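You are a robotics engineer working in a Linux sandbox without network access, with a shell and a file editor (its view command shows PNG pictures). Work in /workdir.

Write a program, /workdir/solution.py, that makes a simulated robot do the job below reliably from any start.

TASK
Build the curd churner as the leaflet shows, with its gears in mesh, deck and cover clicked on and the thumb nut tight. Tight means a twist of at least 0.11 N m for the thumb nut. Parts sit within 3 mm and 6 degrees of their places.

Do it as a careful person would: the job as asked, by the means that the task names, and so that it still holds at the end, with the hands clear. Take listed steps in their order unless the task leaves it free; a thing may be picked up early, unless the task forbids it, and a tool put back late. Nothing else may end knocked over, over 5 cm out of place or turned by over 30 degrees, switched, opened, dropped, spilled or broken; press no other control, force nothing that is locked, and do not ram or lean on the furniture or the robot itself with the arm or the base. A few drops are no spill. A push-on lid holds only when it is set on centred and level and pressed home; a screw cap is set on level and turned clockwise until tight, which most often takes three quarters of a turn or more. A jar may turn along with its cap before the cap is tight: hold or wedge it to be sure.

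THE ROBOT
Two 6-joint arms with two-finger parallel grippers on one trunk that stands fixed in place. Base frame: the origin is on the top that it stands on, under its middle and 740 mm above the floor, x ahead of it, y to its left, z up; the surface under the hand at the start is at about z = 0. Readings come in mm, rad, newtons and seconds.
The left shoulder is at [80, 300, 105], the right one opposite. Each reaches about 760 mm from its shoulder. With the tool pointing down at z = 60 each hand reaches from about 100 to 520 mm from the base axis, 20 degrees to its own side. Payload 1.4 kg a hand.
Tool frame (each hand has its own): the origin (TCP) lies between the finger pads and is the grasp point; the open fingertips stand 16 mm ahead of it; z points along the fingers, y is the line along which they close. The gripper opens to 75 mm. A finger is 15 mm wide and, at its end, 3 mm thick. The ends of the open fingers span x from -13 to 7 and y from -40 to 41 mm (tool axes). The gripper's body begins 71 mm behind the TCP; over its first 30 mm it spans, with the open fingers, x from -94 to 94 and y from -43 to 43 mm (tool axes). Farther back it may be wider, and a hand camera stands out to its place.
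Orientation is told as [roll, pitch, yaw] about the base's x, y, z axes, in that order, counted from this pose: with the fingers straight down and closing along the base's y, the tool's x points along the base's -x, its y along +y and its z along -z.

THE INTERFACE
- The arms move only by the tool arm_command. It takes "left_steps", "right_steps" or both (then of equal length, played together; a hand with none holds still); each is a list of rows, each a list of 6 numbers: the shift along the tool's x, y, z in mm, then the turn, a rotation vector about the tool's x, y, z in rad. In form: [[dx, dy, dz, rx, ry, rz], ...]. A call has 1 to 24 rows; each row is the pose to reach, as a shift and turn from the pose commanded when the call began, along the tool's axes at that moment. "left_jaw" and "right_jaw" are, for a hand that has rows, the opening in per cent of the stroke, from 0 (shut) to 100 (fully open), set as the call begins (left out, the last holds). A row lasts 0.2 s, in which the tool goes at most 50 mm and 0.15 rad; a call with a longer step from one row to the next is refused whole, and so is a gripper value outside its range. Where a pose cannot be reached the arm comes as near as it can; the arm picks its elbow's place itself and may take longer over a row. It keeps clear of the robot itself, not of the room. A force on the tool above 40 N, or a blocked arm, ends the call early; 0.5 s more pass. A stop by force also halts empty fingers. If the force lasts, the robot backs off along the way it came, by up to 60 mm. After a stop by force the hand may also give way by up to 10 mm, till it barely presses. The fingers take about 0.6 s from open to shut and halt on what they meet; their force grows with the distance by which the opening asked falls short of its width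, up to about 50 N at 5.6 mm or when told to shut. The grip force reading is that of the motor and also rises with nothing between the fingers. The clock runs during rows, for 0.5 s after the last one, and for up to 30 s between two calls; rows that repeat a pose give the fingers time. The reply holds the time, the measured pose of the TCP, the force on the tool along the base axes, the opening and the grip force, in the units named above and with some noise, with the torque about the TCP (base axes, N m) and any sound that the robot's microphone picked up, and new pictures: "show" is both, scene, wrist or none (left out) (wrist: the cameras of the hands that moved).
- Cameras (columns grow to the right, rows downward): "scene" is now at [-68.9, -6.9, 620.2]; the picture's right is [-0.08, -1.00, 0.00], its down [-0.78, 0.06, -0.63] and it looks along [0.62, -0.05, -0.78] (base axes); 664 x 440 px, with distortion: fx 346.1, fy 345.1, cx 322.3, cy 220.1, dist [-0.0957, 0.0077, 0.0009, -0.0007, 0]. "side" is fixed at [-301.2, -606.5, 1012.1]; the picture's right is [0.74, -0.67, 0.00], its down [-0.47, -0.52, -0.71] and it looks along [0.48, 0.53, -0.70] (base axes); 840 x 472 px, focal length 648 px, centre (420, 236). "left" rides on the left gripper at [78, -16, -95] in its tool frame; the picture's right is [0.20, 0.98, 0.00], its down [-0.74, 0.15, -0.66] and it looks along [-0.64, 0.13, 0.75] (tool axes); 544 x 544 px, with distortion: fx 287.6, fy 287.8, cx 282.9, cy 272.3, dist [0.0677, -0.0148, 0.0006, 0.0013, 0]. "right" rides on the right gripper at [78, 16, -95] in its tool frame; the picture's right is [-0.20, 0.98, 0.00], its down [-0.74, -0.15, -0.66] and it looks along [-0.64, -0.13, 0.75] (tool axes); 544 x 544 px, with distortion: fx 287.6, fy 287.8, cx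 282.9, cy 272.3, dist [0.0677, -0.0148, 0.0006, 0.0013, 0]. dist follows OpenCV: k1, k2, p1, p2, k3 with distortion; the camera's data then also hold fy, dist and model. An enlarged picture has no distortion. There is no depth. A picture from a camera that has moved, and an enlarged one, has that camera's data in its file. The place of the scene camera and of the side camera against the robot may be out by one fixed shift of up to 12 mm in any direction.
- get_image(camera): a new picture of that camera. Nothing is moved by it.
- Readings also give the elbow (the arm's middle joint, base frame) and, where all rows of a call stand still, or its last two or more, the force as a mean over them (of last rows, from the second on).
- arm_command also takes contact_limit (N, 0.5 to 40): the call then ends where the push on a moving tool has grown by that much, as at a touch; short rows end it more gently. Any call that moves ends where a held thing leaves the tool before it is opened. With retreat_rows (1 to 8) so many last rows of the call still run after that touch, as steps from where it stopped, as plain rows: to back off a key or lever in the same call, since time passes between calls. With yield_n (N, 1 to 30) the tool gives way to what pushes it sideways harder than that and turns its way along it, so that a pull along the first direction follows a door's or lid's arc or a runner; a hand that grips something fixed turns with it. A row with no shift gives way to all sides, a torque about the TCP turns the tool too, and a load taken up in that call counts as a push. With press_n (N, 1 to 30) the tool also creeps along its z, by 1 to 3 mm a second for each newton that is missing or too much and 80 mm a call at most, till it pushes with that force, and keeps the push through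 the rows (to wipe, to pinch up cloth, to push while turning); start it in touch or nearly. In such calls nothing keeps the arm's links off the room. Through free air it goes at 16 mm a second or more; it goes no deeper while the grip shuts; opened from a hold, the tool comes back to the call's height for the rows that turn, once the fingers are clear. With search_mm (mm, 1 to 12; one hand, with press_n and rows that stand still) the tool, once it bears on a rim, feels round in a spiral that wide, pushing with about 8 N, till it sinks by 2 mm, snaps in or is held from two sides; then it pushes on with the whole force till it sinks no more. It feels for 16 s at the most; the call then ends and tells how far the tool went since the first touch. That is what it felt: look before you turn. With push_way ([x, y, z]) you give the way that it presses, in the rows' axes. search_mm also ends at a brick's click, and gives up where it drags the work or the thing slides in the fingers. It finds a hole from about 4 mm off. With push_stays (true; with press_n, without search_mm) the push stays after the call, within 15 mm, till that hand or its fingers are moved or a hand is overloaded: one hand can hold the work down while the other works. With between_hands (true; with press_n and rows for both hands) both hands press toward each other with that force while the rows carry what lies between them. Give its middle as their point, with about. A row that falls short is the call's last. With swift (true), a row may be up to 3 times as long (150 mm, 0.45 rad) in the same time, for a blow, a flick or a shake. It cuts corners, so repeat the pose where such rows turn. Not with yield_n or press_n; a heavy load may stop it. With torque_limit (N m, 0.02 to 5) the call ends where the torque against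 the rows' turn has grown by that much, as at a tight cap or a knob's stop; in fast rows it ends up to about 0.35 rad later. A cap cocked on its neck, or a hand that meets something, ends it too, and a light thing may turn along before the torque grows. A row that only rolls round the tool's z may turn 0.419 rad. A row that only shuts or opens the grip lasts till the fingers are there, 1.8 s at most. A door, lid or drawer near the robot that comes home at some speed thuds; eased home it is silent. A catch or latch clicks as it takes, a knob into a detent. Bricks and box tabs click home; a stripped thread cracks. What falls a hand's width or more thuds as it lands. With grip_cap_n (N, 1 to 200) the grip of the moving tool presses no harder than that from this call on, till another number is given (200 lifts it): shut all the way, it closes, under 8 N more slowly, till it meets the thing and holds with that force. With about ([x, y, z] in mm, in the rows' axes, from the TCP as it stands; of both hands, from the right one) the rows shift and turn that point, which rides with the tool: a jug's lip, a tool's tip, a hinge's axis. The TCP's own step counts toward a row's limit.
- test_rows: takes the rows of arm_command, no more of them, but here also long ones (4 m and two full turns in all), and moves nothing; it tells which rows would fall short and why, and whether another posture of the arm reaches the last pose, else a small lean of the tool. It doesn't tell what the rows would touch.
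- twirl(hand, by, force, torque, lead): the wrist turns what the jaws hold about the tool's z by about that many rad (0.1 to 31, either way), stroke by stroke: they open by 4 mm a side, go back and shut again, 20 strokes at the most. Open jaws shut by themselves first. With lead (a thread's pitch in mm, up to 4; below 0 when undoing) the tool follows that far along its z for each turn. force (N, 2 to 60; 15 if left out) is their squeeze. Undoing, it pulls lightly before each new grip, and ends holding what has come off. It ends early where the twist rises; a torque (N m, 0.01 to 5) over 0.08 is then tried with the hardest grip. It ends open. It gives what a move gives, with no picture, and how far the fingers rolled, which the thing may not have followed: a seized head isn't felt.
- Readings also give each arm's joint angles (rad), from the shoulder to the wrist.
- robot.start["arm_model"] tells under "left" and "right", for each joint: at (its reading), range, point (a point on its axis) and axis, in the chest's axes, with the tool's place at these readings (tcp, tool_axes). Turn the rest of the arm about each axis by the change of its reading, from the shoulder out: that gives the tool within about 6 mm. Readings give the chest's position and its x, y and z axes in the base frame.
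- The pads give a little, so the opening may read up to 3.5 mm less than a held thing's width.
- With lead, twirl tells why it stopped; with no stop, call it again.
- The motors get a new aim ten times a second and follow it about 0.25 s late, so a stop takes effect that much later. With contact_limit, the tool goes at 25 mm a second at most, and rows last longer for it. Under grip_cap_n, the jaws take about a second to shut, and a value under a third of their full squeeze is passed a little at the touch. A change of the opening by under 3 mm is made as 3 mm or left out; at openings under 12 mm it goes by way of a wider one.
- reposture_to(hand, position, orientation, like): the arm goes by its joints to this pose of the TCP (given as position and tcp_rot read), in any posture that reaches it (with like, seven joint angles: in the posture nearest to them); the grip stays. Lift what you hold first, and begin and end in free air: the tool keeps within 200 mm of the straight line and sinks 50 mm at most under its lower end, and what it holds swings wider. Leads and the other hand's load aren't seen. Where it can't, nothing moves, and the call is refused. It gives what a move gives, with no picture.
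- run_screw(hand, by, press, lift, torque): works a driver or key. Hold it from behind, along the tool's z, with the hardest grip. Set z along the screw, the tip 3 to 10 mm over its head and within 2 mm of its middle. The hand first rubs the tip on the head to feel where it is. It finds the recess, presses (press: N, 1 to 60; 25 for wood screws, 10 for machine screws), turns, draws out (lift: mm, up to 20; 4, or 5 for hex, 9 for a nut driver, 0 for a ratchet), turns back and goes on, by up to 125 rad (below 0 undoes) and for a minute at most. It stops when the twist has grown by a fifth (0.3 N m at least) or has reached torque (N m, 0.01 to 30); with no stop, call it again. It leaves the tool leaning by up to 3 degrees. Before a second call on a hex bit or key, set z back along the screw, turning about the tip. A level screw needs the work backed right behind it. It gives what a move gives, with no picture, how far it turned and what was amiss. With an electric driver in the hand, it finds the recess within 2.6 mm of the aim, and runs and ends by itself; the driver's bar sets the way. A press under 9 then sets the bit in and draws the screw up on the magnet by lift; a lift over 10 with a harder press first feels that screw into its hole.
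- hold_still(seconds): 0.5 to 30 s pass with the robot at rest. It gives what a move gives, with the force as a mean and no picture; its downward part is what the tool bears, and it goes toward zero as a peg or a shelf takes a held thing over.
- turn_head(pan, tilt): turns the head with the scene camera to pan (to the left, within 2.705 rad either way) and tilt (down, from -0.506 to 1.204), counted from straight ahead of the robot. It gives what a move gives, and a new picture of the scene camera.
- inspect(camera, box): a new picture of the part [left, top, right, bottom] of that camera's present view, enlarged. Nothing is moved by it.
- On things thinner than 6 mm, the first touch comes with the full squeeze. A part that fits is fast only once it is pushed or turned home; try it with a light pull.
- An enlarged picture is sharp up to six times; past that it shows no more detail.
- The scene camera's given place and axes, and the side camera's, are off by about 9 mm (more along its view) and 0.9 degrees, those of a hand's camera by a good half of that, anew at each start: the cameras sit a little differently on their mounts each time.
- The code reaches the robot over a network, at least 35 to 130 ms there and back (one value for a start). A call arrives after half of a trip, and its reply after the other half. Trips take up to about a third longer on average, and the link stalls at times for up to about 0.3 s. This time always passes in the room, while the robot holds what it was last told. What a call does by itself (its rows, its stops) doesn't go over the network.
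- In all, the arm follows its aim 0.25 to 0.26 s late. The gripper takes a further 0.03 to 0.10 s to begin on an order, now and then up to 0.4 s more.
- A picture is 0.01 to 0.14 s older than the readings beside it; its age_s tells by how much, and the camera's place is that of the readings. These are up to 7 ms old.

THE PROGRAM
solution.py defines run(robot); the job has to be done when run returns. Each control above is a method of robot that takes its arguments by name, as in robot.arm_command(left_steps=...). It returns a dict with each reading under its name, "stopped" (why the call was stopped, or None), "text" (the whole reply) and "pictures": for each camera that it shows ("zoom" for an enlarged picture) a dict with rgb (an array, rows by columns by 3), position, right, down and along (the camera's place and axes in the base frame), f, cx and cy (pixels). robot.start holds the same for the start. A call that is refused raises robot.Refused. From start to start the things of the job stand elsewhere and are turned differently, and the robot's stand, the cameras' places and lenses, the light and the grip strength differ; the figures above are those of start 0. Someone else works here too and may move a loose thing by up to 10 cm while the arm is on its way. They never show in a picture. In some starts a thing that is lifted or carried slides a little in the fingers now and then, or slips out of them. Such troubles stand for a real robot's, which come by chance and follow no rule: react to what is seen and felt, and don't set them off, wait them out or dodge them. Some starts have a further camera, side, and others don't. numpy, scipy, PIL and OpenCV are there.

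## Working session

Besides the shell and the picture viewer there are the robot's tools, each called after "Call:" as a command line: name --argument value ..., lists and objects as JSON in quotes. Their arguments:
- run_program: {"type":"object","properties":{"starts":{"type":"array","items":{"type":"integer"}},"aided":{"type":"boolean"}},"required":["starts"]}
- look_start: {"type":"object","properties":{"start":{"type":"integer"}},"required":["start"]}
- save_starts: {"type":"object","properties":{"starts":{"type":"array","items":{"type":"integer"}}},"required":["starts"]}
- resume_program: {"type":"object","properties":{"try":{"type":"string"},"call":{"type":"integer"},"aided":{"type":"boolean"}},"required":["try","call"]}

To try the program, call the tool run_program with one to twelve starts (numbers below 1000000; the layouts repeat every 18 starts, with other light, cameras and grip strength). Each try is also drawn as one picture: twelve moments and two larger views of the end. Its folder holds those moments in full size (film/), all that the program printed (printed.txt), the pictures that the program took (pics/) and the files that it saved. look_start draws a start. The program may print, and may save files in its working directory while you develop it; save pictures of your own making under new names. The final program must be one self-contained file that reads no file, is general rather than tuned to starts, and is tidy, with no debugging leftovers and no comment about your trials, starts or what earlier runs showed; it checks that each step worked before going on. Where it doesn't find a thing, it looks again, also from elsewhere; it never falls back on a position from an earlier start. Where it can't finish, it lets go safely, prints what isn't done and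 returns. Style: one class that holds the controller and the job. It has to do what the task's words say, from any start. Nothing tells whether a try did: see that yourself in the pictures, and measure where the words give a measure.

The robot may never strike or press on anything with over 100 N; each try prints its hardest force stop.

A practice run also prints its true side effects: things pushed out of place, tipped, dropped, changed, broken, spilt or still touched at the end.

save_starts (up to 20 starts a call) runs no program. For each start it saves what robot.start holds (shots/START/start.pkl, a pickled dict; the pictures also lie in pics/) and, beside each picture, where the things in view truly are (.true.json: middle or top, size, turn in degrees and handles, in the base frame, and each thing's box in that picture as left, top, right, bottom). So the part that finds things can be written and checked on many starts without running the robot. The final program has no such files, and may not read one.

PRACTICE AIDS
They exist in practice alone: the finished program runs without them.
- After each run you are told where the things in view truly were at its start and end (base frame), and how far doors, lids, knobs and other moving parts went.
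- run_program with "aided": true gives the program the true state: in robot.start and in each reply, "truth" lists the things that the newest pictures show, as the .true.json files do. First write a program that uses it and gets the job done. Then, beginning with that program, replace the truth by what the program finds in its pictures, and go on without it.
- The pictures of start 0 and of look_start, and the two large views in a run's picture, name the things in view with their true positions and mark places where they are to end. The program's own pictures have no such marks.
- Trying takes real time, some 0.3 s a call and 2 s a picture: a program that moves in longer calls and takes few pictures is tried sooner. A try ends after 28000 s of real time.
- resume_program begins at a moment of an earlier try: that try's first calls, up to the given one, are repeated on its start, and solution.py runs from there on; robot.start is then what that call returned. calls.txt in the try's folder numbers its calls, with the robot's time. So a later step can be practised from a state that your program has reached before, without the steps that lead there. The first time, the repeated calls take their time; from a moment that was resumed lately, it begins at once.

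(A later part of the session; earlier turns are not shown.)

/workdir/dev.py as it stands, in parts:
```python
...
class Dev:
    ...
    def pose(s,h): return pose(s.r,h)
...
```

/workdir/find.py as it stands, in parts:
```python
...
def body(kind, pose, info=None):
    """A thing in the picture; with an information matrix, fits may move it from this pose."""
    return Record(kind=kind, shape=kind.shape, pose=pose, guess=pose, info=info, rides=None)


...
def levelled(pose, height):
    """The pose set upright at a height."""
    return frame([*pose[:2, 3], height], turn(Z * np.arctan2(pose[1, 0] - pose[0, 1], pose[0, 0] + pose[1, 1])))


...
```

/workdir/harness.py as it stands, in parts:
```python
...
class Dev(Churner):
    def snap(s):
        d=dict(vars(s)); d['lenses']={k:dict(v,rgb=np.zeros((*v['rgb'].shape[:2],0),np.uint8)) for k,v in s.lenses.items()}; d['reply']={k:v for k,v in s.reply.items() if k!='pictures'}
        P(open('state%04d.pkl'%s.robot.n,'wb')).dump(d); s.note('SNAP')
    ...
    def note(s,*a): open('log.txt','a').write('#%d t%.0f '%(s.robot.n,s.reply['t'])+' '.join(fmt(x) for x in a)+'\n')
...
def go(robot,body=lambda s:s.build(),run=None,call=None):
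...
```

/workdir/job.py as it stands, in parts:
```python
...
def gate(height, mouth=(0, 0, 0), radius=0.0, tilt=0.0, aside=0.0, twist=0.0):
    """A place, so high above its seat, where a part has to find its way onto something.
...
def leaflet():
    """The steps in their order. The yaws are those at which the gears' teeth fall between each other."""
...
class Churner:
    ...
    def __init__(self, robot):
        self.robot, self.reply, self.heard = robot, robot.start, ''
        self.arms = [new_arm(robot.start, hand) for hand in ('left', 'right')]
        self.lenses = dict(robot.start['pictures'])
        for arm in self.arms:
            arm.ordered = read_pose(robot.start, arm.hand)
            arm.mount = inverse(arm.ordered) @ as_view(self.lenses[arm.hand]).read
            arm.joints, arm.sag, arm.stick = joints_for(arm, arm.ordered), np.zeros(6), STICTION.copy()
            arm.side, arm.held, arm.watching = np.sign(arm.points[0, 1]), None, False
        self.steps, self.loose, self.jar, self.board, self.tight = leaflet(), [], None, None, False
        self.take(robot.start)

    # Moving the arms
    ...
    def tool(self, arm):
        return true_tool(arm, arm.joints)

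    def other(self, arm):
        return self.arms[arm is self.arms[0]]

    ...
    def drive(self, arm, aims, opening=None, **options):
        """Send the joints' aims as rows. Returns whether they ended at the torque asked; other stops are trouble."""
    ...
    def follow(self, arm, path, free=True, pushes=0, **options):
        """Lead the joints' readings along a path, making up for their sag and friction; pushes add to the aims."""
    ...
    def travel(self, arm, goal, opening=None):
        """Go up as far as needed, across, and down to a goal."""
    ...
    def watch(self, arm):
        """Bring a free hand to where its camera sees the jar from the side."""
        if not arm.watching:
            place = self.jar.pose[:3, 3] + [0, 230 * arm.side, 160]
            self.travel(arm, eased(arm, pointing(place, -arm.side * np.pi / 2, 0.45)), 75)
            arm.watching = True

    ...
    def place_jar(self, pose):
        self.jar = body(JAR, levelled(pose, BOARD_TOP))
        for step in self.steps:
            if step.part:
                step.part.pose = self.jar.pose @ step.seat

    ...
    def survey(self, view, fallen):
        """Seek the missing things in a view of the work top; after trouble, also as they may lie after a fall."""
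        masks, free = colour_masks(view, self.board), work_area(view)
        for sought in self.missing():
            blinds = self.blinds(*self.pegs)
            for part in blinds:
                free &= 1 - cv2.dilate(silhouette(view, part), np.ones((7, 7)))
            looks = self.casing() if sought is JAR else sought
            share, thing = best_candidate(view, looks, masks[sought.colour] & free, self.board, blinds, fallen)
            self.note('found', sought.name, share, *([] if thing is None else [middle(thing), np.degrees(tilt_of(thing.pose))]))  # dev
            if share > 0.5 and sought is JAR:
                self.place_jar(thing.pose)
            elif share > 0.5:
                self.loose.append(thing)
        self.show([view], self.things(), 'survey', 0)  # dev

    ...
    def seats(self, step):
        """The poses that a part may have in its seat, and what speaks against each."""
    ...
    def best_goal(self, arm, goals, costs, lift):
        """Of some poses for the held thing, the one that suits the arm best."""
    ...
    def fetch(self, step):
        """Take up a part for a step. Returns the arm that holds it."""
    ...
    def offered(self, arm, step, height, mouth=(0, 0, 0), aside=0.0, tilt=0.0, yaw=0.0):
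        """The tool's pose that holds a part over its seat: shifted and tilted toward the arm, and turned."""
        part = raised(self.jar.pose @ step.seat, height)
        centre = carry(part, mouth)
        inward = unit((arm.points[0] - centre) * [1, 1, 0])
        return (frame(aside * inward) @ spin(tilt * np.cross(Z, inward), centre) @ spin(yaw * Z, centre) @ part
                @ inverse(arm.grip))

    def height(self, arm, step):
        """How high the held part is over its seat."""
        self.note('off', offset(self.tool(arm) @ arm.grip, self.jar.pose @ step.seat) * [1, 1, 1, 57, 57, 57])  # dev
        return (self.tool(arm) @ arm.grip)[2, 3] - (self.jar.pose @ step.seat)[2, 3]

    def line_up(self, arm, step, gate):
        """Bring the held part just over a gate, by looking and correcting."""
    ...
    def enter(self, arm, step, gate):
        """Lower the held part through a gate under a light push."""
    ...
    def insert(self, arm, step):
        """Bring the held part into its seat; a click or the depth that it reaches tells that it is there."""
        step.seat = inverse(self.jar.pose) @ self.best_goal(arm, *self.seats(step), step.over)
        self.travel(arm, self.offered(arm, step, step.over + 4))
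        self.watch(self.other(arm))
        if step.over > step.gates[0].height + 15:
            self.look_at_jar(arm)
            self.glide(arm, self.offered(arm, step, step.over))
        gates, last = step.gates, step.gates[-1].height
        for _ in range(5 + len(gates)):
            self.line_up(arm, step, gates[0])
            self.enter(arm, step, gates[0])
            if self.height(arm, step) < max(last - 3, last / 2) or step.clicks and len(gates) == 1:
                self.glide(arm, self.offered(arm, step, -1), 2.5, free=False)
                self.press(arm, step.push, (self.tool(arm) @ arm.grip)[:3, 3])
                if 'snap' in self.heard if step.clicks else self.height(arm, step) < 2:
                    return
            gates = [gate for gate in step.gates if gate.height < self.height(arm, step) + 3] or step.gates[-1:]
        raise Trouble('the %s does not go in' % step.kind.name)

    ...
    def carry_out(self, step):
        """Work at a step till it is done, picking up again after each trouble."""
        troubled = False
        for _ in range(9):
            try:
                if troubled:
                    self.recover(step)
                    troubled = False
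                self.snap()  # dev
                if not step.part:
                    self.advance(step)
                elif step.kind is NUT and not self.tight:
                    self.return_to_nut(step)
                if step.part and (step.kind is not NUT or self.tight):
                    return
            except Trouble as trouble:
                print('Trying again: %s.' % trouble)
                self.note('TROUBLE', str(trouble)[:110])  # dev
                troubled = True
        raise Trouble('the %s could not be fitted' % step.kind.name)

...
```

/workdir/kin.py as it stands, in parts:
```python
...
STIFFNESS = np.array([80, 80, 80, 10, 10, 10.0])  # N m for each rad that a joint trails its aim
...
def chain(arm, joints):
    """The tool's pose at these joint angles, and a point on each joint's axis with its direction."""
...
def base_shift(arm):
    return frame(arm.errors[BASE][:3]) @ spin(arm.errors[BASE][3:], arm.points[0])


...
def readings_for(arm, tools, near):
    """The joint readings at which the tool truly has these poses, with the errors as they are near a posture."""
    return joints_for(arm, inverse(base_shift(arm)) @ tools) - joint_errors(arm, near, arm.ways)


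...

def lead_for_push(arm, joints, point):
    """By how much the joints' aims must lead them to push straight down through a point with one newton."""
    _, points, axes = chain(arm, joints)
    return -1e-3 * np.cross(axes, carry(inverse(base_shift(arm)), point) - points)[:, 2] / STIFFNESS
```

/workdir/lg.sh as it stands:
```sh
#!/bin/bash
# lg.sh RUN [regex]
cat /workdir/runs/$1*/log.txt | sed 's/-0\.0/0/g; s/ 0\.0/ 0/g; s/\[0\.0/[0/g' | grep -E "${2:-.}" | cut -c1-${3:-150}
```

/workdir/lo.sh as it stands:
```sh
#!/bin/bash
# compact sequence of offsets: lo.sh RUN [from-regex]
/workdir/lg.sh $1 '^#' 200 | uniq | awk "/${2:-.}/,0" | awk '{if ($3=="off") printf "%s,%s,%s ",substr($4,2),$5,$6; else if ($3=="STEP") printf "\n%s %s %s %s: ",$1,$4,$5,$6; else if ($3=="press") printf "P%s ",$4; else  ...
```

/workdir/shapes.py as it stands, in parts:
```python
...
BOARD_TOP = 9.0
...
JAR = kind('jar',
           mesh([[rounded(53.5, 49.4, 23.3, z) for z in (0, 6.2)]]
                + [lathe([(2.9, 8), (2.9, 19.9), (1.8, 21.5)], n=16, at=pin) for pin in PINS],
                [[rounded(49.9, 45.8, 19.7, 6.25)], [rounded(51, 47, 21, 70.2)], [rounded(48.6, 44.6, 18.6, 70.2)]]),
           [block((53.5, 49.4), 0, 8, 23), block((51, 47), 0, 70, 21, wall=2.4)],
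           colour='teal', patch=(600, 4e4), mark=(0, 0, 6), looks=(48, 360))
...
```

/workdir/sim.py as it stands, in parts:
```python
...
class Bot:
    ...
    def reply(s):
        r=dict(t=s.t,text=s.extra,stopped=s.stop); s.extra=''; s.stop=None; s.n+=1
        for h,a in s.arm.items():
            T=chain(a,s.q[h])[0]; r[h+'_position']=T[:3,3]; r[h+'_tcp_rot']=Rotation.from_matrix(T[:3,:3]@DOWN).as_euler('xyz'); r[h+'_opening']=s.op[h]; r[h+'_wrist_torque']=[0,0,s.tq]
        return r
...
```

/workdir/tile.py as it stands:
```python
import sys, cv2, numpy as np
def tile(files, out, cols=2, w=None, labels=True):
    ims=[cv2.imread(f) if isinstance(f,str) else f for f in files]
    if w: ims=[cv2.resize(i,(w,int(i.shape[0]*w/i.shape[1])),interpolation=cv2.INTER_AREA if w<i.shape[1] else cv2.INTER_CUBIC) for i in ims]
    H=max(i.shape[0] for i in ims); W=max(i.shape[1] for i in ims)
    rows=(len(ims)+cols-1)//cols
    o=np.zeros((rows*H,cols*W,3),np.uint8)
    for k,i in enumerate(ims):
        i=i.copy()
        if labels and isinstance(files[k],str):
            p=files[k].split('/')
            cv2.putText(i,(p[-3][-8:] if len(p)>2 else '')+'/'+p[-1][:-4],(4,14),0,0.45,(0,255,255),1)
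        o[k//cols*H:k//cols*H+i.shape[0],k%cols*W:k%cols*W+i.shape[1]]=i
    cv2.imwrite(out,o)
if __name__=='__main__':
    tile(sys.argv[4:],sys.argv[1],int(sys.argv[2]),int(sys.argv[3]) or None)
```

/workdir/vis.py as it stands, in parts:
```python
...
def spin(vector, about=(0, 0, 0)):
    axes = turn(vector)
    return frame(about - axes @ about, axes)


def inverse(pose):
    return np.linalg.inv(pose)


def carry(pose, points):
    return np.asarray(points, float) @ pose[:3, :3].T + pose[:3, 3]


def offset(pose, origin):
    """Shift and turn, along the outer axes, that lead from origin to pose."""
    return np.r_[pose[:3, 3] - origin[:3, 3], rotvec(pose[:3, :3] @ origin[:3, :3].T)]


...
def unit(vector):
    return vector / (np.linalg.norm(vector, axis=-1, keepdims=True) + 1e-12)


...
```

```bash
cd /workdir; ./lo.sh 031_start36 . 1100; ./lg.sh 031_start36 'TROUBLE|STOPPED|gripped|SETDOWN' | cut -c1-110
```

```text
#41 beater left True: L L L L -0.4,0.2,17.5 0.1,0.6,6.5 P3 0,0.5,0.4 L 
#79 beater left True: L L L L -0.6,-0.6,17.5 -0.3,-0.3,7.0 P3 -0.6,-0.9,0.3 L 
#120 deck left True: L L 
#151 deck left True: L 
#168 deck left True: L L L -0.5,0.2,22.4 -1.8,0.3,13.1 L -0.8,0.5,12.0 -1.0,1.3,5.1 P20 -1.5,1.0,5.6 L -1.0,1.1,11.1 -0.7,1.5,5.2 P20 -1.5,1.0,5.1 L -0.6,1.3,11.9 -2.0,1.2,5.3 P20 -2.3,1.2,5.4 L -1.2,1.2,10.7 -0.9,1.5,4.9 P20 -0.3,0.2,0.6 L -1.0,1.1,11.5 -0.8,1.5,5.2 snap P20 L 
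#245 small gear left: L L L -0.5,-0.2,17.1 -1.3,0.4,6.7 P3 -0.6,-0.5,-0.7 L 
#281 small gear left: L L L 0,-0.4,18.2 -1.3,0.4,5.7 P3 0.4,-0.1,-0.3 L 
#322 big gear right: L L L -0.1,-0.2,57.8 -1.0,0,43.0 L 0.4,-0.1,46.8 -0.7,0,35.0 L 0.7,0,10.6 0,-0.4,2.1 P3 -0.7,0.6,-0.4 L 
#380 cover right True: L L L L -0.3,-0.1,29.1 -1.7,-2.3,16.6 L -0.4,-0.2,18.8 -1.9,-0.2,2.8 L -0.3,0.6,8.6 -0.3,-0.5,0.5 P20 -1.5,0.3,1.1 L -0.4,0,6.6 -0.7,0.3,1.3 P20 -0.1,0.2,1.1 L 0.5,0,7.3 0.1,-0.7,1.5 P20 0,-0.1,0.8 L 0.1,0.1,7.7 -0.8,0,1.0 P20 -0.1,-0.4,1.4 L 0.4,-0.2,7.2 0,-0.7,1.9 P20 -0.4,0,1.5 L 0.2,0.2,7.8 -0.6,-0.4,0.5 P20 -0.7,0,0.9 L L 0.4,-0.3,28.2 -2.3,-1.1,16.8 L -1.4,0.6,19.7 -2.0,1.0,13.0 L -1.6,-0.6,20.0 -1.4,-0.1,10.1 L -0.4,0.4,7.0 0.6,-0.6,1.3 P20 1.1,-1.1,1.4 L -0.2,0.5,7.9 -0.6,0.1,2.1 P20 0.2,-0.6,1.2 L 0.2,-0.2,6.5 -0.6,-0.3,2.0 P20 -0.3,0.1,1.4 L -0.3,-0.3,6.5 -0.4,0,1.7 P20 -0.4,0.1,1.3 L -0.2,-0.3,6.1 0.5,-1.3,2.9 P20 0.3,-1.7,3.0 
#610 cover right True: L L L L -0.4,-0.3,27.9 -1.3,-1.8,17.3 L -0.4,-0.5,19.6 -0.2,-1.4,13.4 L -0.4,-0.3,20.2 -0.5,-1.0,10.2 L 0.1,0,7.6 -0.7,-0.2,1.7 P20 -0.5,0,1.1 L -0.3,0,6.1 -0.6,0.1,1.5 P20 -1.4,0.7,1.2 L 0.1,0,6.2 -0.3,0.1,2.4 P20 -0.3,-0.5,1.5 L 0.4,0,7.6 -0.6,-0.1,1.9 P20 -0.2,-0.6,1.0 L -0.2,0.1,6.7 -0.2,-0.2,1.1 P20 -1.2,0.9,0.8 L L 0.2,0.2,28.4 -1.1,-2.7,15.4 L -0.3,-0.7,18.7 -1.0,-0.7,13.1 L -0.7,-0.4,20.6 0,-1.6,13.1 L -0.7,-0.6,19.6 -0.7,-1.5,13.5 L -0.6,-0.9,19.8 -0.7,-1.4,13.5 L 0.2,0,19.6 0,-1.7,13.3 L -0.6,-0.5,19.3 -0.7,-0.9,13.0 L -0.5,-0.7,19.7 -0.9,-0.4,13.6 
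#816 cover right True: L L L L L 0,0.4,27.2 -2.4,-1.4,17.1 L -0.2,-0.3,19.8 -0.6,-1.4,13.4 L -0.6,0.5,19.9 -1.0,-1.1,12.8 L -0.2,0.1,18.9 0.9,-1.3,13.7 L 0,-0.7,20.0 -0.3,-0.8,10.5 L 0.5,0.1,6.8 -0.3,-0.3,1.8 P20 0,-0.1,1.4 L -0.2,0,7.2 -0.1,-0.6,0.7 P20 -0.1,0.1,0.8 L -0.2,-0.4,7.2 -0.9,-0.1,1.6 P20 0.6,-0.3,1.3 

#51 t138 gripped 6.60 8.20
#90 t187 gripped 6.60 8.20
#131 t235 gripped 6.80 7.90
#134 t239 STOPPED stopped in row 5 (left hand): the held thing left the tool; the commanded pose is now the 
#135 t240 TROUBLE stopped in row 5 (left hand): the held thing left the tool; the commanded pose is now the me
#155 t282 TROUBLE the deck is not where it was
#178 t320 gripped 6.90 7.90
#257 t440 gripped 12.90 15
#296 t506 gripped 13.50 15
#335 t570 gripped 16.20 18
#391 t643 gripped 28.40 29
#478 t746 TROUBLE the cover does not go in
#587 t895 TROUBLE the cover does not go in
#603 t922 SETDOWN [274.7 -121.2 9.0] 00
#619 t953 gripped 28.80 29
#703 t1058 TROUBLE the cover does not go in
#793 t1182 TROUBLE the cover does not go in
#809 t1208 SETDOWN [274.7 -121.2 9.0] 00
#826 t1239 gripped 28.80 29
#836 t1258 TROUBLE the jar is not where it was
#932 t1391 TROUBLE the cover does not go in
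#948 t1418 SETDOWN [274.7 -121.2 9.0] 00
```

```bash
cd /workdir && ./lo.sh 031_start43 . 700; ./lg.sh 031_start43 'TROUBLE|STOPPED|gripped|SETDOWN' | cut -c1-110
```

```text
#41 beater left True: L L L L 0.9,0.4,16.6 -0.6,0.6,7.8 P3 -1.2,-0.3,0.3 L 
#83 beater right False: L L 
#107 beater right True: L L L L 0.7,0.3,17.2 -0.4,0,4.6 P3 -0.3,0.2,0.4 L 
#151 deck left True: L L L -0.7,0.2,22.3 -1.9,2.0,11.4 L -1.6,1.5,11.3 0.5,0.4,1.2 P20 0.5,0.3,0.8 L 1.0,-1.7,15.1 0.2,-0.8,0.9 P20 0.8,-0.4,0.8 L -0.7,1.4,11.7 0,1.0,0.5 P20 -0.6,0.2,0.8 L -1.2,1.5,12.1 -0.9,1.4,5.1 P20 -1.3,1.0,5.0 L -0.8,1.1,11.5 -0.7,-0.3,0.6 P20 -0.4,-0.8,0.8 L -1.0,0.9,10.9 -0.5,2.4,5.0 P20 -1.5,2.0,5.4 
#278 deck left True: L L L -0.3,0.3,22.0 2.8,-1.0,20.6 L -0.1,-0.1,22.6 L -0.2,-0.2,22.3 3.2,0.1,21.3 L 0.1,0.1,21.7 0.9,-1.5,21.1 L 0.1,0.2,22.1 1.3,-0.9,21.2 L 0.3,-0.4,23.1 2.0,-2.4,21.1 L 0,0,21.4 1.7,-1.1,21.0 L -0.2,0.3,22.6 5.3,0.5,20.7 L 0.4,-0.3,21.3 0.6,-2.6,21.4 L -0.2,-0.1,23.2 0.8,-1.8,21.1 L -0.2,0.5,22.5 1.9,-2.7,20.4 L -0.3,-0.5,21.8 5.4,-0.5,21.1 L 0.1,-0.4,22.6 2.3,-2.0,21.7 L 0.2,0.2,22.6 2.2,-2.3,21.1 L -0.1,0.3,22.6 0.9,-1.7,21.1 
#465 deck left True: L L L -0.3,0.4,21.1 -0.3,-0.6,20.7 L -0.4,0,22.6 0.5,0.2,21.0 L 0.2,-0.5,21.7 2.0,0.8,21.1 L 0.2,0.3,22.9 2.0,1.5,21.0 L -1.3,1.8,22.5 1.6,-0.4,21.7 L -0.3,0.4,22.4 0.3,-0.2,21.5 L -1.0,1.5,20.9 -0.1,0.8,20.9 L 0.2,-0.7,23.8 0.2,-0.2,20.8 L 0.5,0.1,21.5 -0.1,-1.0,20.8 L -0.1,0.8,22.2 0.8,-0.6,21.3 L -0.4,-0.5,21.8 -0.6,-0.4,20.8 L 0.4,-0.3,22.9 -0.1,-1.4,20.8 L -1.1,0.5,21.9 1.3,-1.1,21.5 L 0.4,0.5,21.2 1.8,-0.2,21.2 

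#51 t139 gripped 6.50 8.20
#97 t212 gripped 6.80 8.20
#99 t213 SETDOWN [348.3 -334.2 9.0] 00
#119 t254 gripped 6.50 8.20
#164 t320 gripped 6.80 7.90
#246 t434 TROUBLE the deck does not go in
#263 t463 TROUBLE the deck cannot be put in place as it is held
#272 t472 SETDOWN [340.6 306.1 9.0] 00
#289 t508 gripped 7.00 7.90
#364 t586 TROUBLE the deck does not go in
#443 t691 TROUBLE the deck does not go in
#459 t719 SETDOWN [340.6 306.1 9.0] 00
#475 t758 gripped 7.00 7.90
#543 t828 TROUBLE the deck does not go in
#631 t940 TROUBLE the deck does not go in
#648 t968 SETDOWN [340.6 306.1 9.0] 00
```

```bash
cd /workdir && grep -n "def press" -A22 job_v1.py | head -60; for r in runs/0{13,14,15,16,17,18,19,20,21,22,23,24}*; do grep -B2 "snap" $r/log.txt 2>/dev/null | grep -v SNAP | cut -c1-120 | sed "s|^|${r:5:3} |" | head -8; done | head -50
```

```text
426:    def press(self, arm, force, point):
427-        """Push straight down through a point with so many newtons, and ease off again."""
428-        give = force * self.give(arm, arm.joints, point)
429-        give += arm.stick * np.clip(give / arm.stick, -1, 1)
430-        rest = arm.joints + arm.sag
431-        self.drive(arm, [rest + give * part for part in (0.2, 0.4, 0.6, 0.8, 1, 1)])
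432-        self.note('press', force, self.reply[arm.hand + '_contact_force'])  # dev
433-        self.drive(arm, [rest + give * part for part in (0.6, 0.3, 0.1)])
434-        forget(arm, force / 20)
435-
436-    def carries(self, thing, goals, costs, lift, most=None):
437-        """For each goal, the best way to carry a thing there in one go; the best of them first."""
438-        grips, others, best = grips_of(thing), self.obstacles(thing.original if hasattr(thing, 'original') else thing), {}
439-        for arm in self.arms:
440-            picks = thing.pose @ grips.poses
441-            cost = burden(arm, picks, grips.widths + 16, others, [thing, self.board], grips.costs + 3 * (1 + picks[:, 2, 2]))
442-            kept = np.argsort(cost)[:np.isfinite(cost).sum()][:most]
443-            if not len(kept):
444-                continue
445-            places = goals[:, None] @ grips.poses[kept]
446-            total = cost[kept] + np.reshape(costs, (-1, 1)) + strain(arm, raised(places, lift))
447-            total = burden(arm, places.reshape(-1, 4, 4), np.tile(grips.widths[kept] + 8, len(goals)), others, [self.board],
448-                           total.ravel()).reshape(total.shape)
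017 #232 t304 off [0.1 -0.2 7.5 -0.6 -0.3 0.3]
017 #233 t306 off [0.1 0.0 0.3 -0.1 -0.2 -0.2]
017 #235 t308 heard: snap
023 #545 t686 off [0.3 1.1 11.1 0.4 -0.4 -0.1]
023 #546 t690 off [0.3 1.0 11.3 1.6 -0.9 -0.3]
023 #548 t693 heard: snap
```

```bash
cd /workdir && ./lg.sh 031_start43 '^#' | awk '/#16[4-9]/,/#21[0-9]/' | cut -c1-130 | head -32; ls runs/031_start43 | head -20; sed -n 180,190p runs/031_start43/calls.txt | cut -c1-200
```

```text
#164 t320 gripped 6.80 7.90
#166 t321 o033 grip deck 70/1054 [0 0.5 -0.3 0 0 -0.2]
#173 t340 o034 grip deck 68/1049 [0.1 -0.1 0.1 0 0 -0.4]
#176 t340 o035 look jar 59/196,65/1109 50/663,74/480 81/375,92/223 [-0.7 0.5 -0.5 0 0 -0.1 0 0.1 0 0]
#180 t345 off [-0.7 0.2 22.3 0.3 -0.3 -0.4]
#181 t347 off [-1.9 2.0 11.4 0.6 0.4 0.2]
#181 t347 off [-1.9 2.0 11.4 0.6 0.4 0.2]
#181 t347 off [-1.9 2.0 11.4 0.6 0.4 0.2]
#183 t348 o036 grip deck 66/1042 [0.1 0 0 -0.1 0 -0.2]
#186 t348 o037 look jar 44/119,65/1074 49/674,76/537 83/250,95/221 [-0.4 0.1 0 -0.1 0.1 -0.1 0 0 0 0]
#190 t354 off [-1.6 1.5 11.3 -1.9 -1.7 -0.1]
#191 t359 off [0.5 0.4 1.2 0 -0.3 0]
#193 t362 press 20
#193 t362 off [0.5 0.3 0.8 -0.1 -0.3 0]
#193 t362 off [0.5 0.3 0.8 -0.1 -0.3 0]
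#195 t364 o038 grip deck 66/1041 [0.2 0 -0.1 -0.1 0.3 -0.2]
#198 t364 o039 look jar 40/102,66/1078 49/679,74/545 83/256,95/220 [-0.6 -0.4 -0.2 0 0 -0.1 -0.1 -0.1 0 -0.1]
#202 t369 off [1.0 -1.7 15.1 -2.1 -1.9 -0.3]
#203 t374 off [0.2 -0.8 0.9 -0.2 -0.3 -0.3]
#205 t378 press 20
#205 t378 off [0.8 -0.4 0.8 -0.2 -0.2 -0.2]
#205 t378 off [0.8 -0.4 0.8 -0.2 -0.2 -0.2]
#207 t379 o040 grip deck 65/1043 [0.6 -0.3 -0.3 -0.8 0.5 -2.2]
#210 t379 o041 look jar 40/95,64/1067 49/678,75/535 78/276,95/213 [0.1 0.4 -0.2 0 0 -0.1 0.1 0 0 0]
calls.txt
film
film.png
log.txt
o001_fingers.jpg
o002_fingers.jpg
o003_survey.jpg
o004_world.jpg
o005_world.jpg
o006_world.jpg
o007_world.jpg
o008_world.jpg
o009_world.jpg
o010_look.jpg
o011_look.jpg
o012_grip.jpg
o013_grip.jpg
o014_look.jpg
o015_grip.jpg
o016_look.jpg
180 345.2 s arm_command
181 347.0 s arm_command
182 348.4 s arm_command
183 348.6 s inspect
184 349.0 s inspect
185 349.1 s inspect
186 349.2 s inspect
187 350.8 s arm_command
188 351.9 s arm_command
189 352.9 s arm_command
190 353.9 s arm_command
```

```bash
cd /workdir && ./lg.sh 031_start36 'SNAP' | tr '\n' ' '; echo; ./lg.sh 031_start43 'SNAP' | tr '\n' ' '; echo; ./lg.sh 031_start36 ' off|press|snap|seat' | uniq | awk '/#19[0-9]|#20[0-9]/,/#44[0-9]/' | cut -c1-140 | head -70
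```

```text
#41 t119 SNAP #79 t172 SNAP #120 t215 SNAP #151 t264 SNAP #168 t296 SNAP #245 t413 SNAP #281 t473 SNAP #322 t543 SNAP #380 t624 SNAP #494 t772 SNAP #603 t922 SNAP #610 t944 SNAP #719 t1085 SNAP #809 t1208 SNAP #816 t1230 SNAP #852 t1285 SNAP #948 t1418 SNAP 
#41 t124 SNAP #83 t179 SNAP #107 t237 SNAP #151 t293 SNAP #263 t463 SNAP #272 t472 SNAP #278 t495 SNAP #381 t615 SNAP #459 t719 SNAP #465 t744 SNAP #559 t855 SNAP #648 t968 SNAP 
#192 t347 off [-0.5 0.2 22.4 0.2 -0.2 -0.4]
#193 t349 off [-1.8 0.3 13.1 0 0.7 0.2]
#199 t352 off [-0.8 0.5 12.0 -1.9 -1.8 0.6]
#200 t357 off [-1.0 1.3 5.1 0.1 -0.1 0]
#202 t361 press 20
#202 t361 off [-1.5 1.0 5.6 0 -0.1 0]
#207 t362 off [-1.0 1.1 11.1 -1.7 -1.7 -0.3]
#208 t369 off [-0.7 1.5 5.2 0 0 0.2]
#210 t372 press 20
#210 t372 off [-1.5 1.0 5.1 0 0.1 0.1]
#215 t374 off [-0.6 1.3 11.9 -1.8 -1.8 -0.3]
#216 t380 off [-2.0 1.2 5.3 0 0 0.2]
#218 t384 press 20
#218 t384 off [-2.3 1.2 5.4 0 0 0.1]
#224 t387 off [-1.2 1.2 10.7 -1.7 -1.5 0.5]
#225 t392 off [-0.9 1.5 4.9 0.1 0 0.3]
#227 t396 press 20
#227 t396 off [-0.3 0.2 0.6 0 0.1 0.2]
#234 t401 off [-1.0 1.1 11.5 -1.6 -1.8 -0.1]
#235 t406 off [-0.8 1.5 5.2 0.1 0 0.1]
#237 t410 heard: snap
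#237 t410 press 20
#245 t413 o050 seat deck 69/906 67/726 84/873 [0 0 0 -0.1 0 0 72.7 28.4 72.6]
#270 t463 off [-0.5 -0.2 17.1 0.1 0 -0.1]
#271 t466 off [-1.3 0.4 6.7 0.4 0.6 -0.3]
#273 t470 press 3
#273 t470 off [-0.6 -0.5 -0.7 0 0 -0.1]
#281 t473 o057 seat small gear 85/802 69/296 74/242 [0 0.2 -0.3 -0.3 -0.2 -0.2 79.0 79.2 78.9 27.5]
#311 t532 off [0 -0.4 18.2 -0.2 -0.4 -0.1]
#312 t536 off [-1.3 0.4 5.7 0.4 0.5 -0.4]
#314 t540 press 3
#314 t540 off [0.4 -0.1 -0.3 -0.4 -0.3 0]
#322 t543 o064 seat small gear 84/921 71/355 75/232 [0.2 0.1 -0.3 -0.1 0.1 -0.1 79.1 79.3 78.9 23.5]
#349 t595 off [-0.1 -0.2 57.8 -0.4 0.1 -0.4]
#350 t597 off [-1.0 0 43.0 -0.7 0.5 0.3]
#359 t604 off [0.4 -0.1 46.8 -0.1 -0.1 0]
#360 t606 off [-0.7 0 35.0 -0.4 0.4 0.1]
#369 t613 off [0.7 0 10.6 -0.1 -0.4 -0.2]
#370 t617 off [0 -0.4 2.1 0.1 0.2 -0.2]
#372 t621 press 3
#372 t621 off [-0.7 0.6 -0.4 0.1 0 0.1]
#380 t624 o075 seat big gear 76/1128 79/405 73/574 [-0.2 -0.1 -0.3 0 0.1 -0.3 76.0 70.4 69.3 23.9 22.3 34.1]
#406 t657 off [-0.3 -0.1 29.1 -0.2 0 0.1]
#407 t661 off [-1.7 -2.3 16.6 -0.6 0.5 0]
#415 t667 off [-0.4 -0.2 18.8 4.5 -4.4 0]
#416 t670 off [-1.9 -0.2 2.8 -0.8 0.7 0.1]
#425 t678 off [-0.3 0.6 8.6 -0.1 -0.5 0.1]
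#426 t681 off [-0.3 -0.5 0.5 -0.1 0.1 -0.2]
#428 t684 press 20
#428 t684 off [-1.5 0.3 1.1 0 0.1 0.1]
#435 t690 off [-0.4 0 6.6 0 -0.1 0]
#436 t693 off [-0.7 0.3 1.3 0 -0.1 0.1]
#438 t697 press 20
#438 t697 off [-0.1 0.2 1.1 0 -0.1 0.2]
#443 t698 off [0.5 0 7.3 0.1 0 -0.1]
```

```bash
cd /workdir && ./lg.sh 031_start43 'found|survey' | sed -n 11,16p | cut -c1-120; ./lg.sh 031_start36 '^#' | awk '/#120/,/#17[0-9]/' | grep -v "found" | cut -c1-150 | cut -d' ' -f1,3-14; ./lg.sh 031_start36 'found deck'; python - <<'EOF'
import cv2,glob
from tile import tile
a=sorted(glob.glob('runs/031_start43/o*_survey.jpg')); b=[f for f in sorted(glob.glob('runs/031_start43/o*_look.jpg')) if f>a[1]]
print(a[:2],b[3:5])
tile([cv2.imread(b[4])],'v/a.png',1,None)
EOF
```

```text
#19 t24 o003 survey jar 74/579,84/404,83/317,85/134,66/250,69/48,86/129,85/101,79/125,72/165,81/12,84/13 0
#263 t463 found jar 0.72 [344.4 -14.6 44.2] 06
#263 t463 found big gear 0.83 [182.8 -74.1 22.6] 01
#263 t463 found crank 0.86 [196.2 221.3 14.5] 00
#263 t463 found cover 0.67 [404.2 -179.4 18.0] 01
#263 t463 found thumb nut 0.74 [453.3 -311.1 16.3] 00
#120 o027 seat beater 69/500 59/381 67/235 [0.3 0.3 0.3 0 -0.2 -0.3
#120 SNAP
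#120 STEP deck left True 3.40 7.90 20.00
#124 o028 look deck 78/883 84/708 [-1.6 -0.3 2.2 -0.4 0.1 -0.2 0
#128 o029 look deck 74/1064 83/560 [0 1.0 0.6 0 0.1 0.1 0
#131 gripped 6.80 7.90
#133 o030 grip deck 72/1072 [0.1 0.2 -0.1 0.1 0 0.1]
#134 STOPPED stopped in row 5 (left hand): the held thing left the
#135 TROUBLE stopped in row 5 (left hand): the held thing left the
#151 o031 survey jar 71/570,71/117,65/123,76/380,80/251,85/130,59/260,73/47,83/143,79/116,81/15,85/15 0
#151 SNAP
#151 STEP deck left True 3.27 7.90 15.00
#155 o032 look deck 6/983 [0 0.1 -0.7 0 0.1 0 -0.3 -0.3
#155 TROUBLE the deck is not where it was
#168 o033 survey jar 71/567,72/113,63/122,79/371,80/255,84/131,59/261,72/49,83/143,76/116,80/15,86/15 0
#168 SNAP
#168 STEP deck left True 3.00 7.90 15.00
#172 o034 look deck 78/993 82/708 [-0.2 1.2 0.3 -0.2 0 0.1 0
#19 t24 found deck 0.77 [464.3 262.0 42.1] 05
#151 t264 found deck 0.76 [468.1 289.4 42.0] 04
#168 t296 found deck 0.79 [436.4 340.3 42.0] 04
['runs/031_start43/o003_survey.jpg', 'runs/031_start43/o048_survey.jpg'] ['runs/031_start43/o056_look.jpg', 'runs/031_start43/o058_look.jpg']
```

View /workdir/v/a.png

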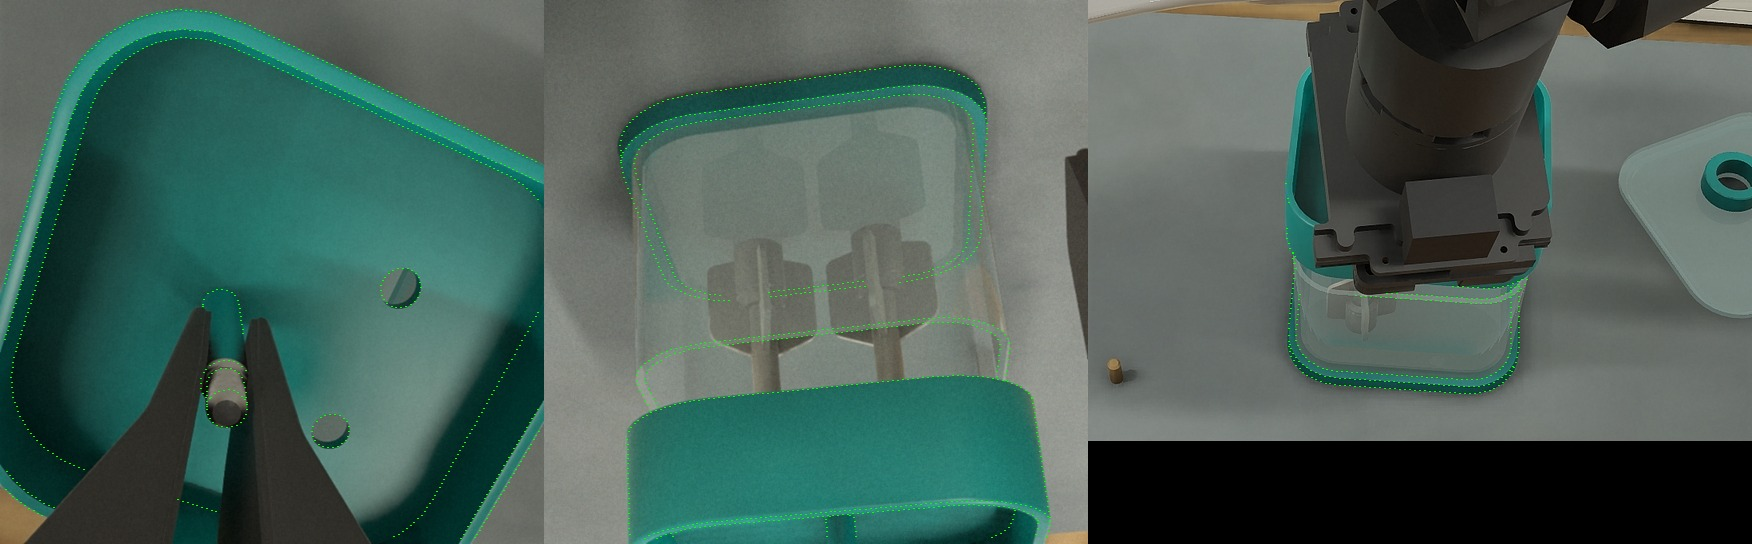

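```bash
cd /workdir && python - <<'EOF'
s=open('kin.py').read()
old=s[s.index("def lead_for_push"):]
new='''def lead_for_push(arm, joints, point, way=-Z):
    """By how much the joints' aims must lead them to push through a point with one newton, down or some other way."""
    _, points, axes = chain(arm, joints)
    return 1e-3 * np.cross(axes, carry(inverse(base_shift(arm)), point) - points) @ way / STIFFNESS
'''
open('kin.py','w').write(s.replace(old,new))
s=open('job.py').read()
s=s.replace("""            if share > 0.5 and sought is JAR:
                self.place_jar(thing.pose)
""","""            if share > 0.5 and sought is JAR:
                self.place_jar(thing.pose @ spin(Z * np.pi * (thing.pose[:3, 0] @ self.heading < 0)))
""")
s=s.replace("""        self.jar = body(JAR, levelled(pose, BOARD_TOP))
""","""        self.jar, self.heading = body(JAR, levelled(pose, BOARD_TOP)), pose[:3, 0]
""")
s=s.replace("""        self.steps, self.loose, self.jar, self.board, self.tight = leaflet(), [], None, None, False
""","""        self.steps, self.loose, self.jar, self.board, self.tight = leaflet(), [], None, None, False
        self.heading = np.zeros(3)
""")
s=s.replace("""            self.line_up(arm, step, gates[0])
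            self.enter(""","""            self.snap()  # dev
            self.line_up(arm, step, gates[0])
            self.enter(""")
open('job.py','w').write(s)
EOF
cat > solution.py <<'EOF'
import sys; sys.path.insert(0,'/workdir')
from harness import *
def exp(s):
    step=s.steps[2]; arm=s.fetch(step)
    step.seat = inverse(s.jar.pose) @ s.best_goal(arm, *s.seats(step), step.over)
    s.travel(arm, s.offered(arm, step, step.over + 4)); s.watch(s.other(arm))
    s.line_up(arm,step,step.gates[0]); s.enter(arm,step,step.gates[0]); s.height(arm,step); s.snap()
    g=step.gates[1]; st=lambda tag:s.note('X',tag,offset(s.tool(arm)@arm.grip,s.jar.pose@step.seat)*[1,1,1,57,57,57],s.reply[arm.hand+'_contact_force'])
    # friction: rest flat on the rim 2 mm aside, then push sideways
    for N in (1.5,1.5):
        s.line_up(arm,step,gate(6,aside=1.8))
        c=(s.tool(arm)@arm.grip)[:3,3]; out=unit((c-arm.points[0])*[1,1,0])
        rows=[(5.5,1.8,0),(4.5,1.8,.5),(4,1.8,N),(4,1.8,N)]
        T=np.array([s.offered(arm,step,h,aside=a) for h,a,_ in rows])
        s.follow(arm,readings_for(arm,T,arm.joints),False,np.outer([r[2] for r in rows],lead_for_push(arm,arm.joints,c))); st('down')
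        for F in (0,.5,1,1.5,2,2.5,3,4):
            T=np.array([s.offered(arm,step,4,aside=a) for a in (0,0,0)])
            s.follow(arm,readings_for(arm,T,arm.joints),False,lead_for_push(arm,arm.joints,c,F*out-N*Z)); st('F%.1f'%F)
            if (s.tool(arm)@arm.grip)[2,3]-(s.jar.pose@step.seat)[2,3]<3: break
    for _ in range(4):
        s.line_up(arm,step,g); s.enter(arm,step,g)
        if s.height(arm,step)<3: break
    s.snap()
    rest=arm.joints+arm.sag; c=(s.tool(arm)@arm.grip)[:3,3]
    for F in (5,10,14,17,20,23,26,30,35):
        lead=F*lead_for_push(arm,arm.joints,c); lead+=arm.stick*np.clip(lead/arm.stick,-1,1)
        s.drive(arm,[rest+lead]*4); st('P%d'%F)
        if 'snap' in s.heard: break
    s.drive(arm,[rest+lead*k for k in(.6,.3,.1)]); st('eased')
def run(robot): go(robot,exp,'031_start43',151)
EOF
```

```text
(no output)
```

Call:
resume_program --try "031_start43" --call 151

```text
start 43: the program ran to its end; ended at 397 s after 77 calls; force stops 0; side effects: ch deck is still touched; picture: runs/032_start43/film.png
truly, at the start (base frame, mm): churner beater middle [154.0, 70.0, 12.0], turned -93.0 degrees; small gear middle [195.0, -157.0, 9.0], turned 101.0 degrees; churner beater middle [303.0, 313.0, 51.0], turned -120.0 degrees; small gear middle [242.0, -328.0, 18.0], turned 106.0 degrees; big gear middle [185.0, -73.0, 23.0], turned -42.0 degrees; churner crank middle [192.0, 222.0, 15.0], turned 54.0 degrees; gear deck middle [425.0, 160.0, 43.0], turned -90.0 degrees; gear cover middle [408.0, -174.0, 18.0], turned 29.0 degrees; thumb nut middle [459.0, -304.0, 17.0], turned -56.0 degrees; churner jar middle [345.0, -10.0, 44.0], turned -90.0 degrees; blue stock tumbler middle [585.0, 525.0, 45.0], turned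 90.0 degrees; churner work board middle [375.0, -10.0, 12.0], turned -90.0 degrees; yellow stock tumbler middle [685.0, 455.0, 45.0], turned 90.0 degrees; purple stock tumbler middle [680.0, -475.0, 45.0], turned 90.0 degrees; green stock tumbler middle [670.0, 540.0, 45.0], turned 90.0 degrees; churner leaflet middle [646.0, 4.0, 133.0], turned -92.0 degrees
truly, at the end (base frame, mm): churner beater middle [327.0, 10.0, 58.0], turned -78.0 degrees; small gear middle [195.0, -157.0, 9.0], turned 101.0 degrees; churner beater middle [363.0, 10.0, 58.0], turned 167.0 degrees; small gear middle [242.0, -328.0, 18.0], turned 106.0 degrees; big gear middle [185.0, -73.0, 23.0], turned -42.0 degrees; churner crank middle [192.0, 222.0, 15.0], turned 54.0 degrees; gear deck middle [345.0, -11.0, 107.0], turned -91.0 degrees; gear cover middle [408.0, -174.0, 18.0], turned 29.0 degrees; thumb nut middle [459.0, -304.0, 17.0], turned -56.0 degrees; churner jar middle [345.0, -10.0, 44.0], turned -90.0 degrees; churner work board middle [375.0, -10.0, 12.0], turned -90.0 degrees; churner leaflet middle [646.0, 4.0, 133.0], turned -92.0 degrees; purple stock tumbler middle [680.0, -475.0, 45.0], turned 90.0 degrees
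calls 228 real 144
```

```bash
cd /workdir; ./lg.sh 032 ' X |snap|SNAP|Trace|Error' | cut -d' ' -f1,3-
```

```text
#182 SNAP
#192 X down [-2.0 -0.9 4.5 -0.1 -0.2 -0.2] [3.0 -5.2 7.8]
#193 X F0.0 [-1.7 -0.8 4.7 -0.1 -0.1 -0.3] [-4.4 3.3 -1.7]
#194 X F0.5 [-0.5 -1.0 5.2 0.1 -0.1 0] [-4.4 3.5 -2.5]
#195 X F1.0 [-0.4 -1.1 5.8 -0.2 -0.3 0] [1.8 -2.2 2.4]
#196 X F1.5 [-0.2 -1.4 5.4 -0.2 -0.3 0] [-5.3 3.6 -2.1]
#197 X F2.0 [0.3 -1.7 2.8 -0.2 0 0] [-3.6 2.7 -1.7]
#205 X down [-1.5 -0.2 0.7 0 0 0.1] [1.1 -0.6 2.1]
#206 X F0.0 [0 1.0 1.2 0.2 0 -0.1] [-4.4 3.8 -3.6]
#221 SNAP
#222 X P5 [-0.6 -0.4 0.3 0.1 -0.3 -0.2] [0 1.5 4.1]
#223 X P10 [-1.0 0.1 -0.4 0.2 -0.2 -0.1] [-2.0 3.6 7.8]
#224 X P14 [-1.4 -0.2 -1.7 0.4 -0.2 -0.3] [-0.1 1.4 12.2]
#225 X P17 [-1.5 0 -2.1 0.4 0 -0.3] [-0.3 0.3 15.5]
#226 X P20 [-1.7 0.4 -2.5 0.5 -0.1 -0.3] [1.5 -0.8 20.8]
#227 heard: snap
#227 X P23 [-2.2 1.9 -3.6 0.7 0.1 0] [-1.7 1.4 20.5]
#228 X eased [0.1 0.1 -0.3 0 -0.4 0.2] [-1.7 1.5 -1.3]
```

```bash
cd /workdir && cat > ex.py <<'EOF'
from harness import *
def rows_go(s,arm,step,g,rows):
    """rows: height, aside, tilt share, yaw share, push, sideways force"""
    T=np.array([s.offered(arm,step,max(g.height+h,-.5),g.mouth,a,t*g.tilt,y*g.twist) for h,a,t,y,_,_ in rows])
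    c=carry(s.tool(arm)@arm.grip,g.mouth); out=unit((c-arm.points[0])*[1,1,0])
    s.follow(arm,readings_for(arm,T,arm.joints),False,np.array([lead_for_push(arm,arm.joints,c,F*out-N*Z) for *_,N,F in rows]))
def where(s,arm,step,g):
    P=s.tool(arm)@arm.grip; S=s.jar.pose@step.seat; c=carry(P,g.mouth); out=unit((c-arm.points[0])*[1,1,0]); d=c-carry(S,g.mouth); r=offset(P,S)[3:]
    return '%.1f,%.1f,%.1f/%.1f'%(d@out,d@np.cross(Z,out),d[2],-57*r@np.cross(Z,out))
def trial(s,arm,step,g,tag,N,F,far,flat=0,NF=4):
    j=s.jar.pose; s.line_up(arm,step,g); moved=np.linalg.norm((s.jar.pose-j)[:2,3]); o=[where(s,arm,step,g)]; dip=g.radius*g.tilt; a=g.aside
    rows_go(s,arm,step,g,[(dip+1,a,1,0,0,0),(dip-.5,a,1,0,0,0),(-1,a,1,0,.5,0),(-2,a,1,0,1,0)]); o.append(where(s,arm,step,g))
    rows_go(s,arm,step,g,[(-2-p,a-(a+far)*p,1,0,N,F*p) for p in(.2,.4,.6,.8,1,1)]); o.append(where(s,arm,step,g))
    rows_go(s,arm,step,g,[(-3-2*p,-far*(1-p/2),1-(1+flat)*p,0,N+(NF-N)*p,F*(1-p/2)) for p in(.2,.4,.6,.8,1)]+[(-5,0,0,0,2,0)]); o.append(where(s,arm,step,g))
    ok=(s.tool(arm)@arm.grip)[2,3]-(s.jar.pose@step.seat)[2,3]<g.height-3
    s.note('X',tag,'ok ' if ok else 'BAD','j%.1f'%moved,*o); return ok
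EOF
cat > solution.py <<'EOF'
import sys; sys.path.insert(0,'/workdir')
import harness; harness.RECORD=False
from ex import *
def exp(s):
    step=s.steps[2]; arm=s.arms[0]; s.show=lambda *a:None
    for k in range(5):
        for tag,tilt,aside,N,F,far in (('A',2.5,2,2,2,3),('B',3.5,2.2,2,3,4),('C',3.5,2.2,3,1.5,4),('D',3.5,2.2,1,1.5,3)):
            trial(s,arm,step,gate(6,(0,0,0),62,tilt,aside),tag,N,F,far)
def run(robot): go(robot,exp,'032_start43',182)
EOF
```

```text
(no output)
```

Call:
resume_program --try "032_start43" --call 182

```text
start 43: the program ran to its end; ended at 551 s after 208 calls; force stops 0; side effects: ch deck is still touched; picture: runs/033_start43/film.png
truly, at the start (base frame, mm): churner beater middle [154.0, 70.0, 12.0], turned -93.0 degrees; small gear middle [195.0, -157.0, 9.0], turned 101.0 degrees; churner beater middle [303.0, 313.0, 51.0], turned -120.0 degrees; small gear middle [242.0, -328.0, 18.0], turned 106.0 degrees; big gear middle [185.0, -73.0, 23.0], turned -42.0 degrees; churner crank middle [192.0, 222.0, 15.0], turned 54.0 degrees; gear deck middle [425.0, 160.0, 43.0], turned -90.0 degrees; gear cover middle [408.0, -174.0, 18.0], turned 29.0 degrees; thumb nut middle [459.0, -304.0, 17.0], turned -56.0 degrees; churner jar middle [345.0, -10.0, 44.0], turned -90.0 degrees; blue stock tumbler middle [585.0, 525.0, 45.0], turned 90.0 degrees; churner work board middle [375.0, -10.0, 12.0], turned -90.0 degrees; yellow stock tumbler middle [685.0, 455.0, 45.0], turned 90.0 degrees; purple stock tumbler middle [680.0, -475.0, 45.0], turned 90.0 degrees; green stock tumbler middle [670.0, 540.0, 45.0], turned 90.0 degrees; churner leaflet middle [646.0, 4.0, 133.0], turned -92.0 degrees
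truly, at the end (base frame, mm): churner beater middle [330.0, 8.0, 58.0], turned -86.0 degrees; small gear middle [195.0, -157.0, 9.0], turned 101.0 degrees; churner beater middle [366.0, 7.0, 58.0], turned 169.0 degrees; small gear middle [242.0, -328.0, 18.0], turned 106.0 degrees; big gear middle [185.0, -73.0, 23.0], turned -42.0 degrees; churner crank middle [192.0, 222.0, 15.0], turned 54.0 degrees; gear deck middle [347.0, -12.0, 111.0], turned -92.0 degrees; gear cover middle [408.0, -174.0, 18.0], turned 29.0 degrees; thumb nut middle [459.0, -304.0, 17.0], turned -56.0 degrees; churner jar middle [347.0, -13.0, 44.0], turned -92.0 degrees; churner work board middle [375.0, -10.0, 12.0], turned -90.0 degrees; churner leaflet middle [646.0, 4.0, 133.0], turned -92.0 degrees; purple stock tumbler middle [680.0, -475.0, 45.0], turned 90.0 degrees
calls 390 real 374
```

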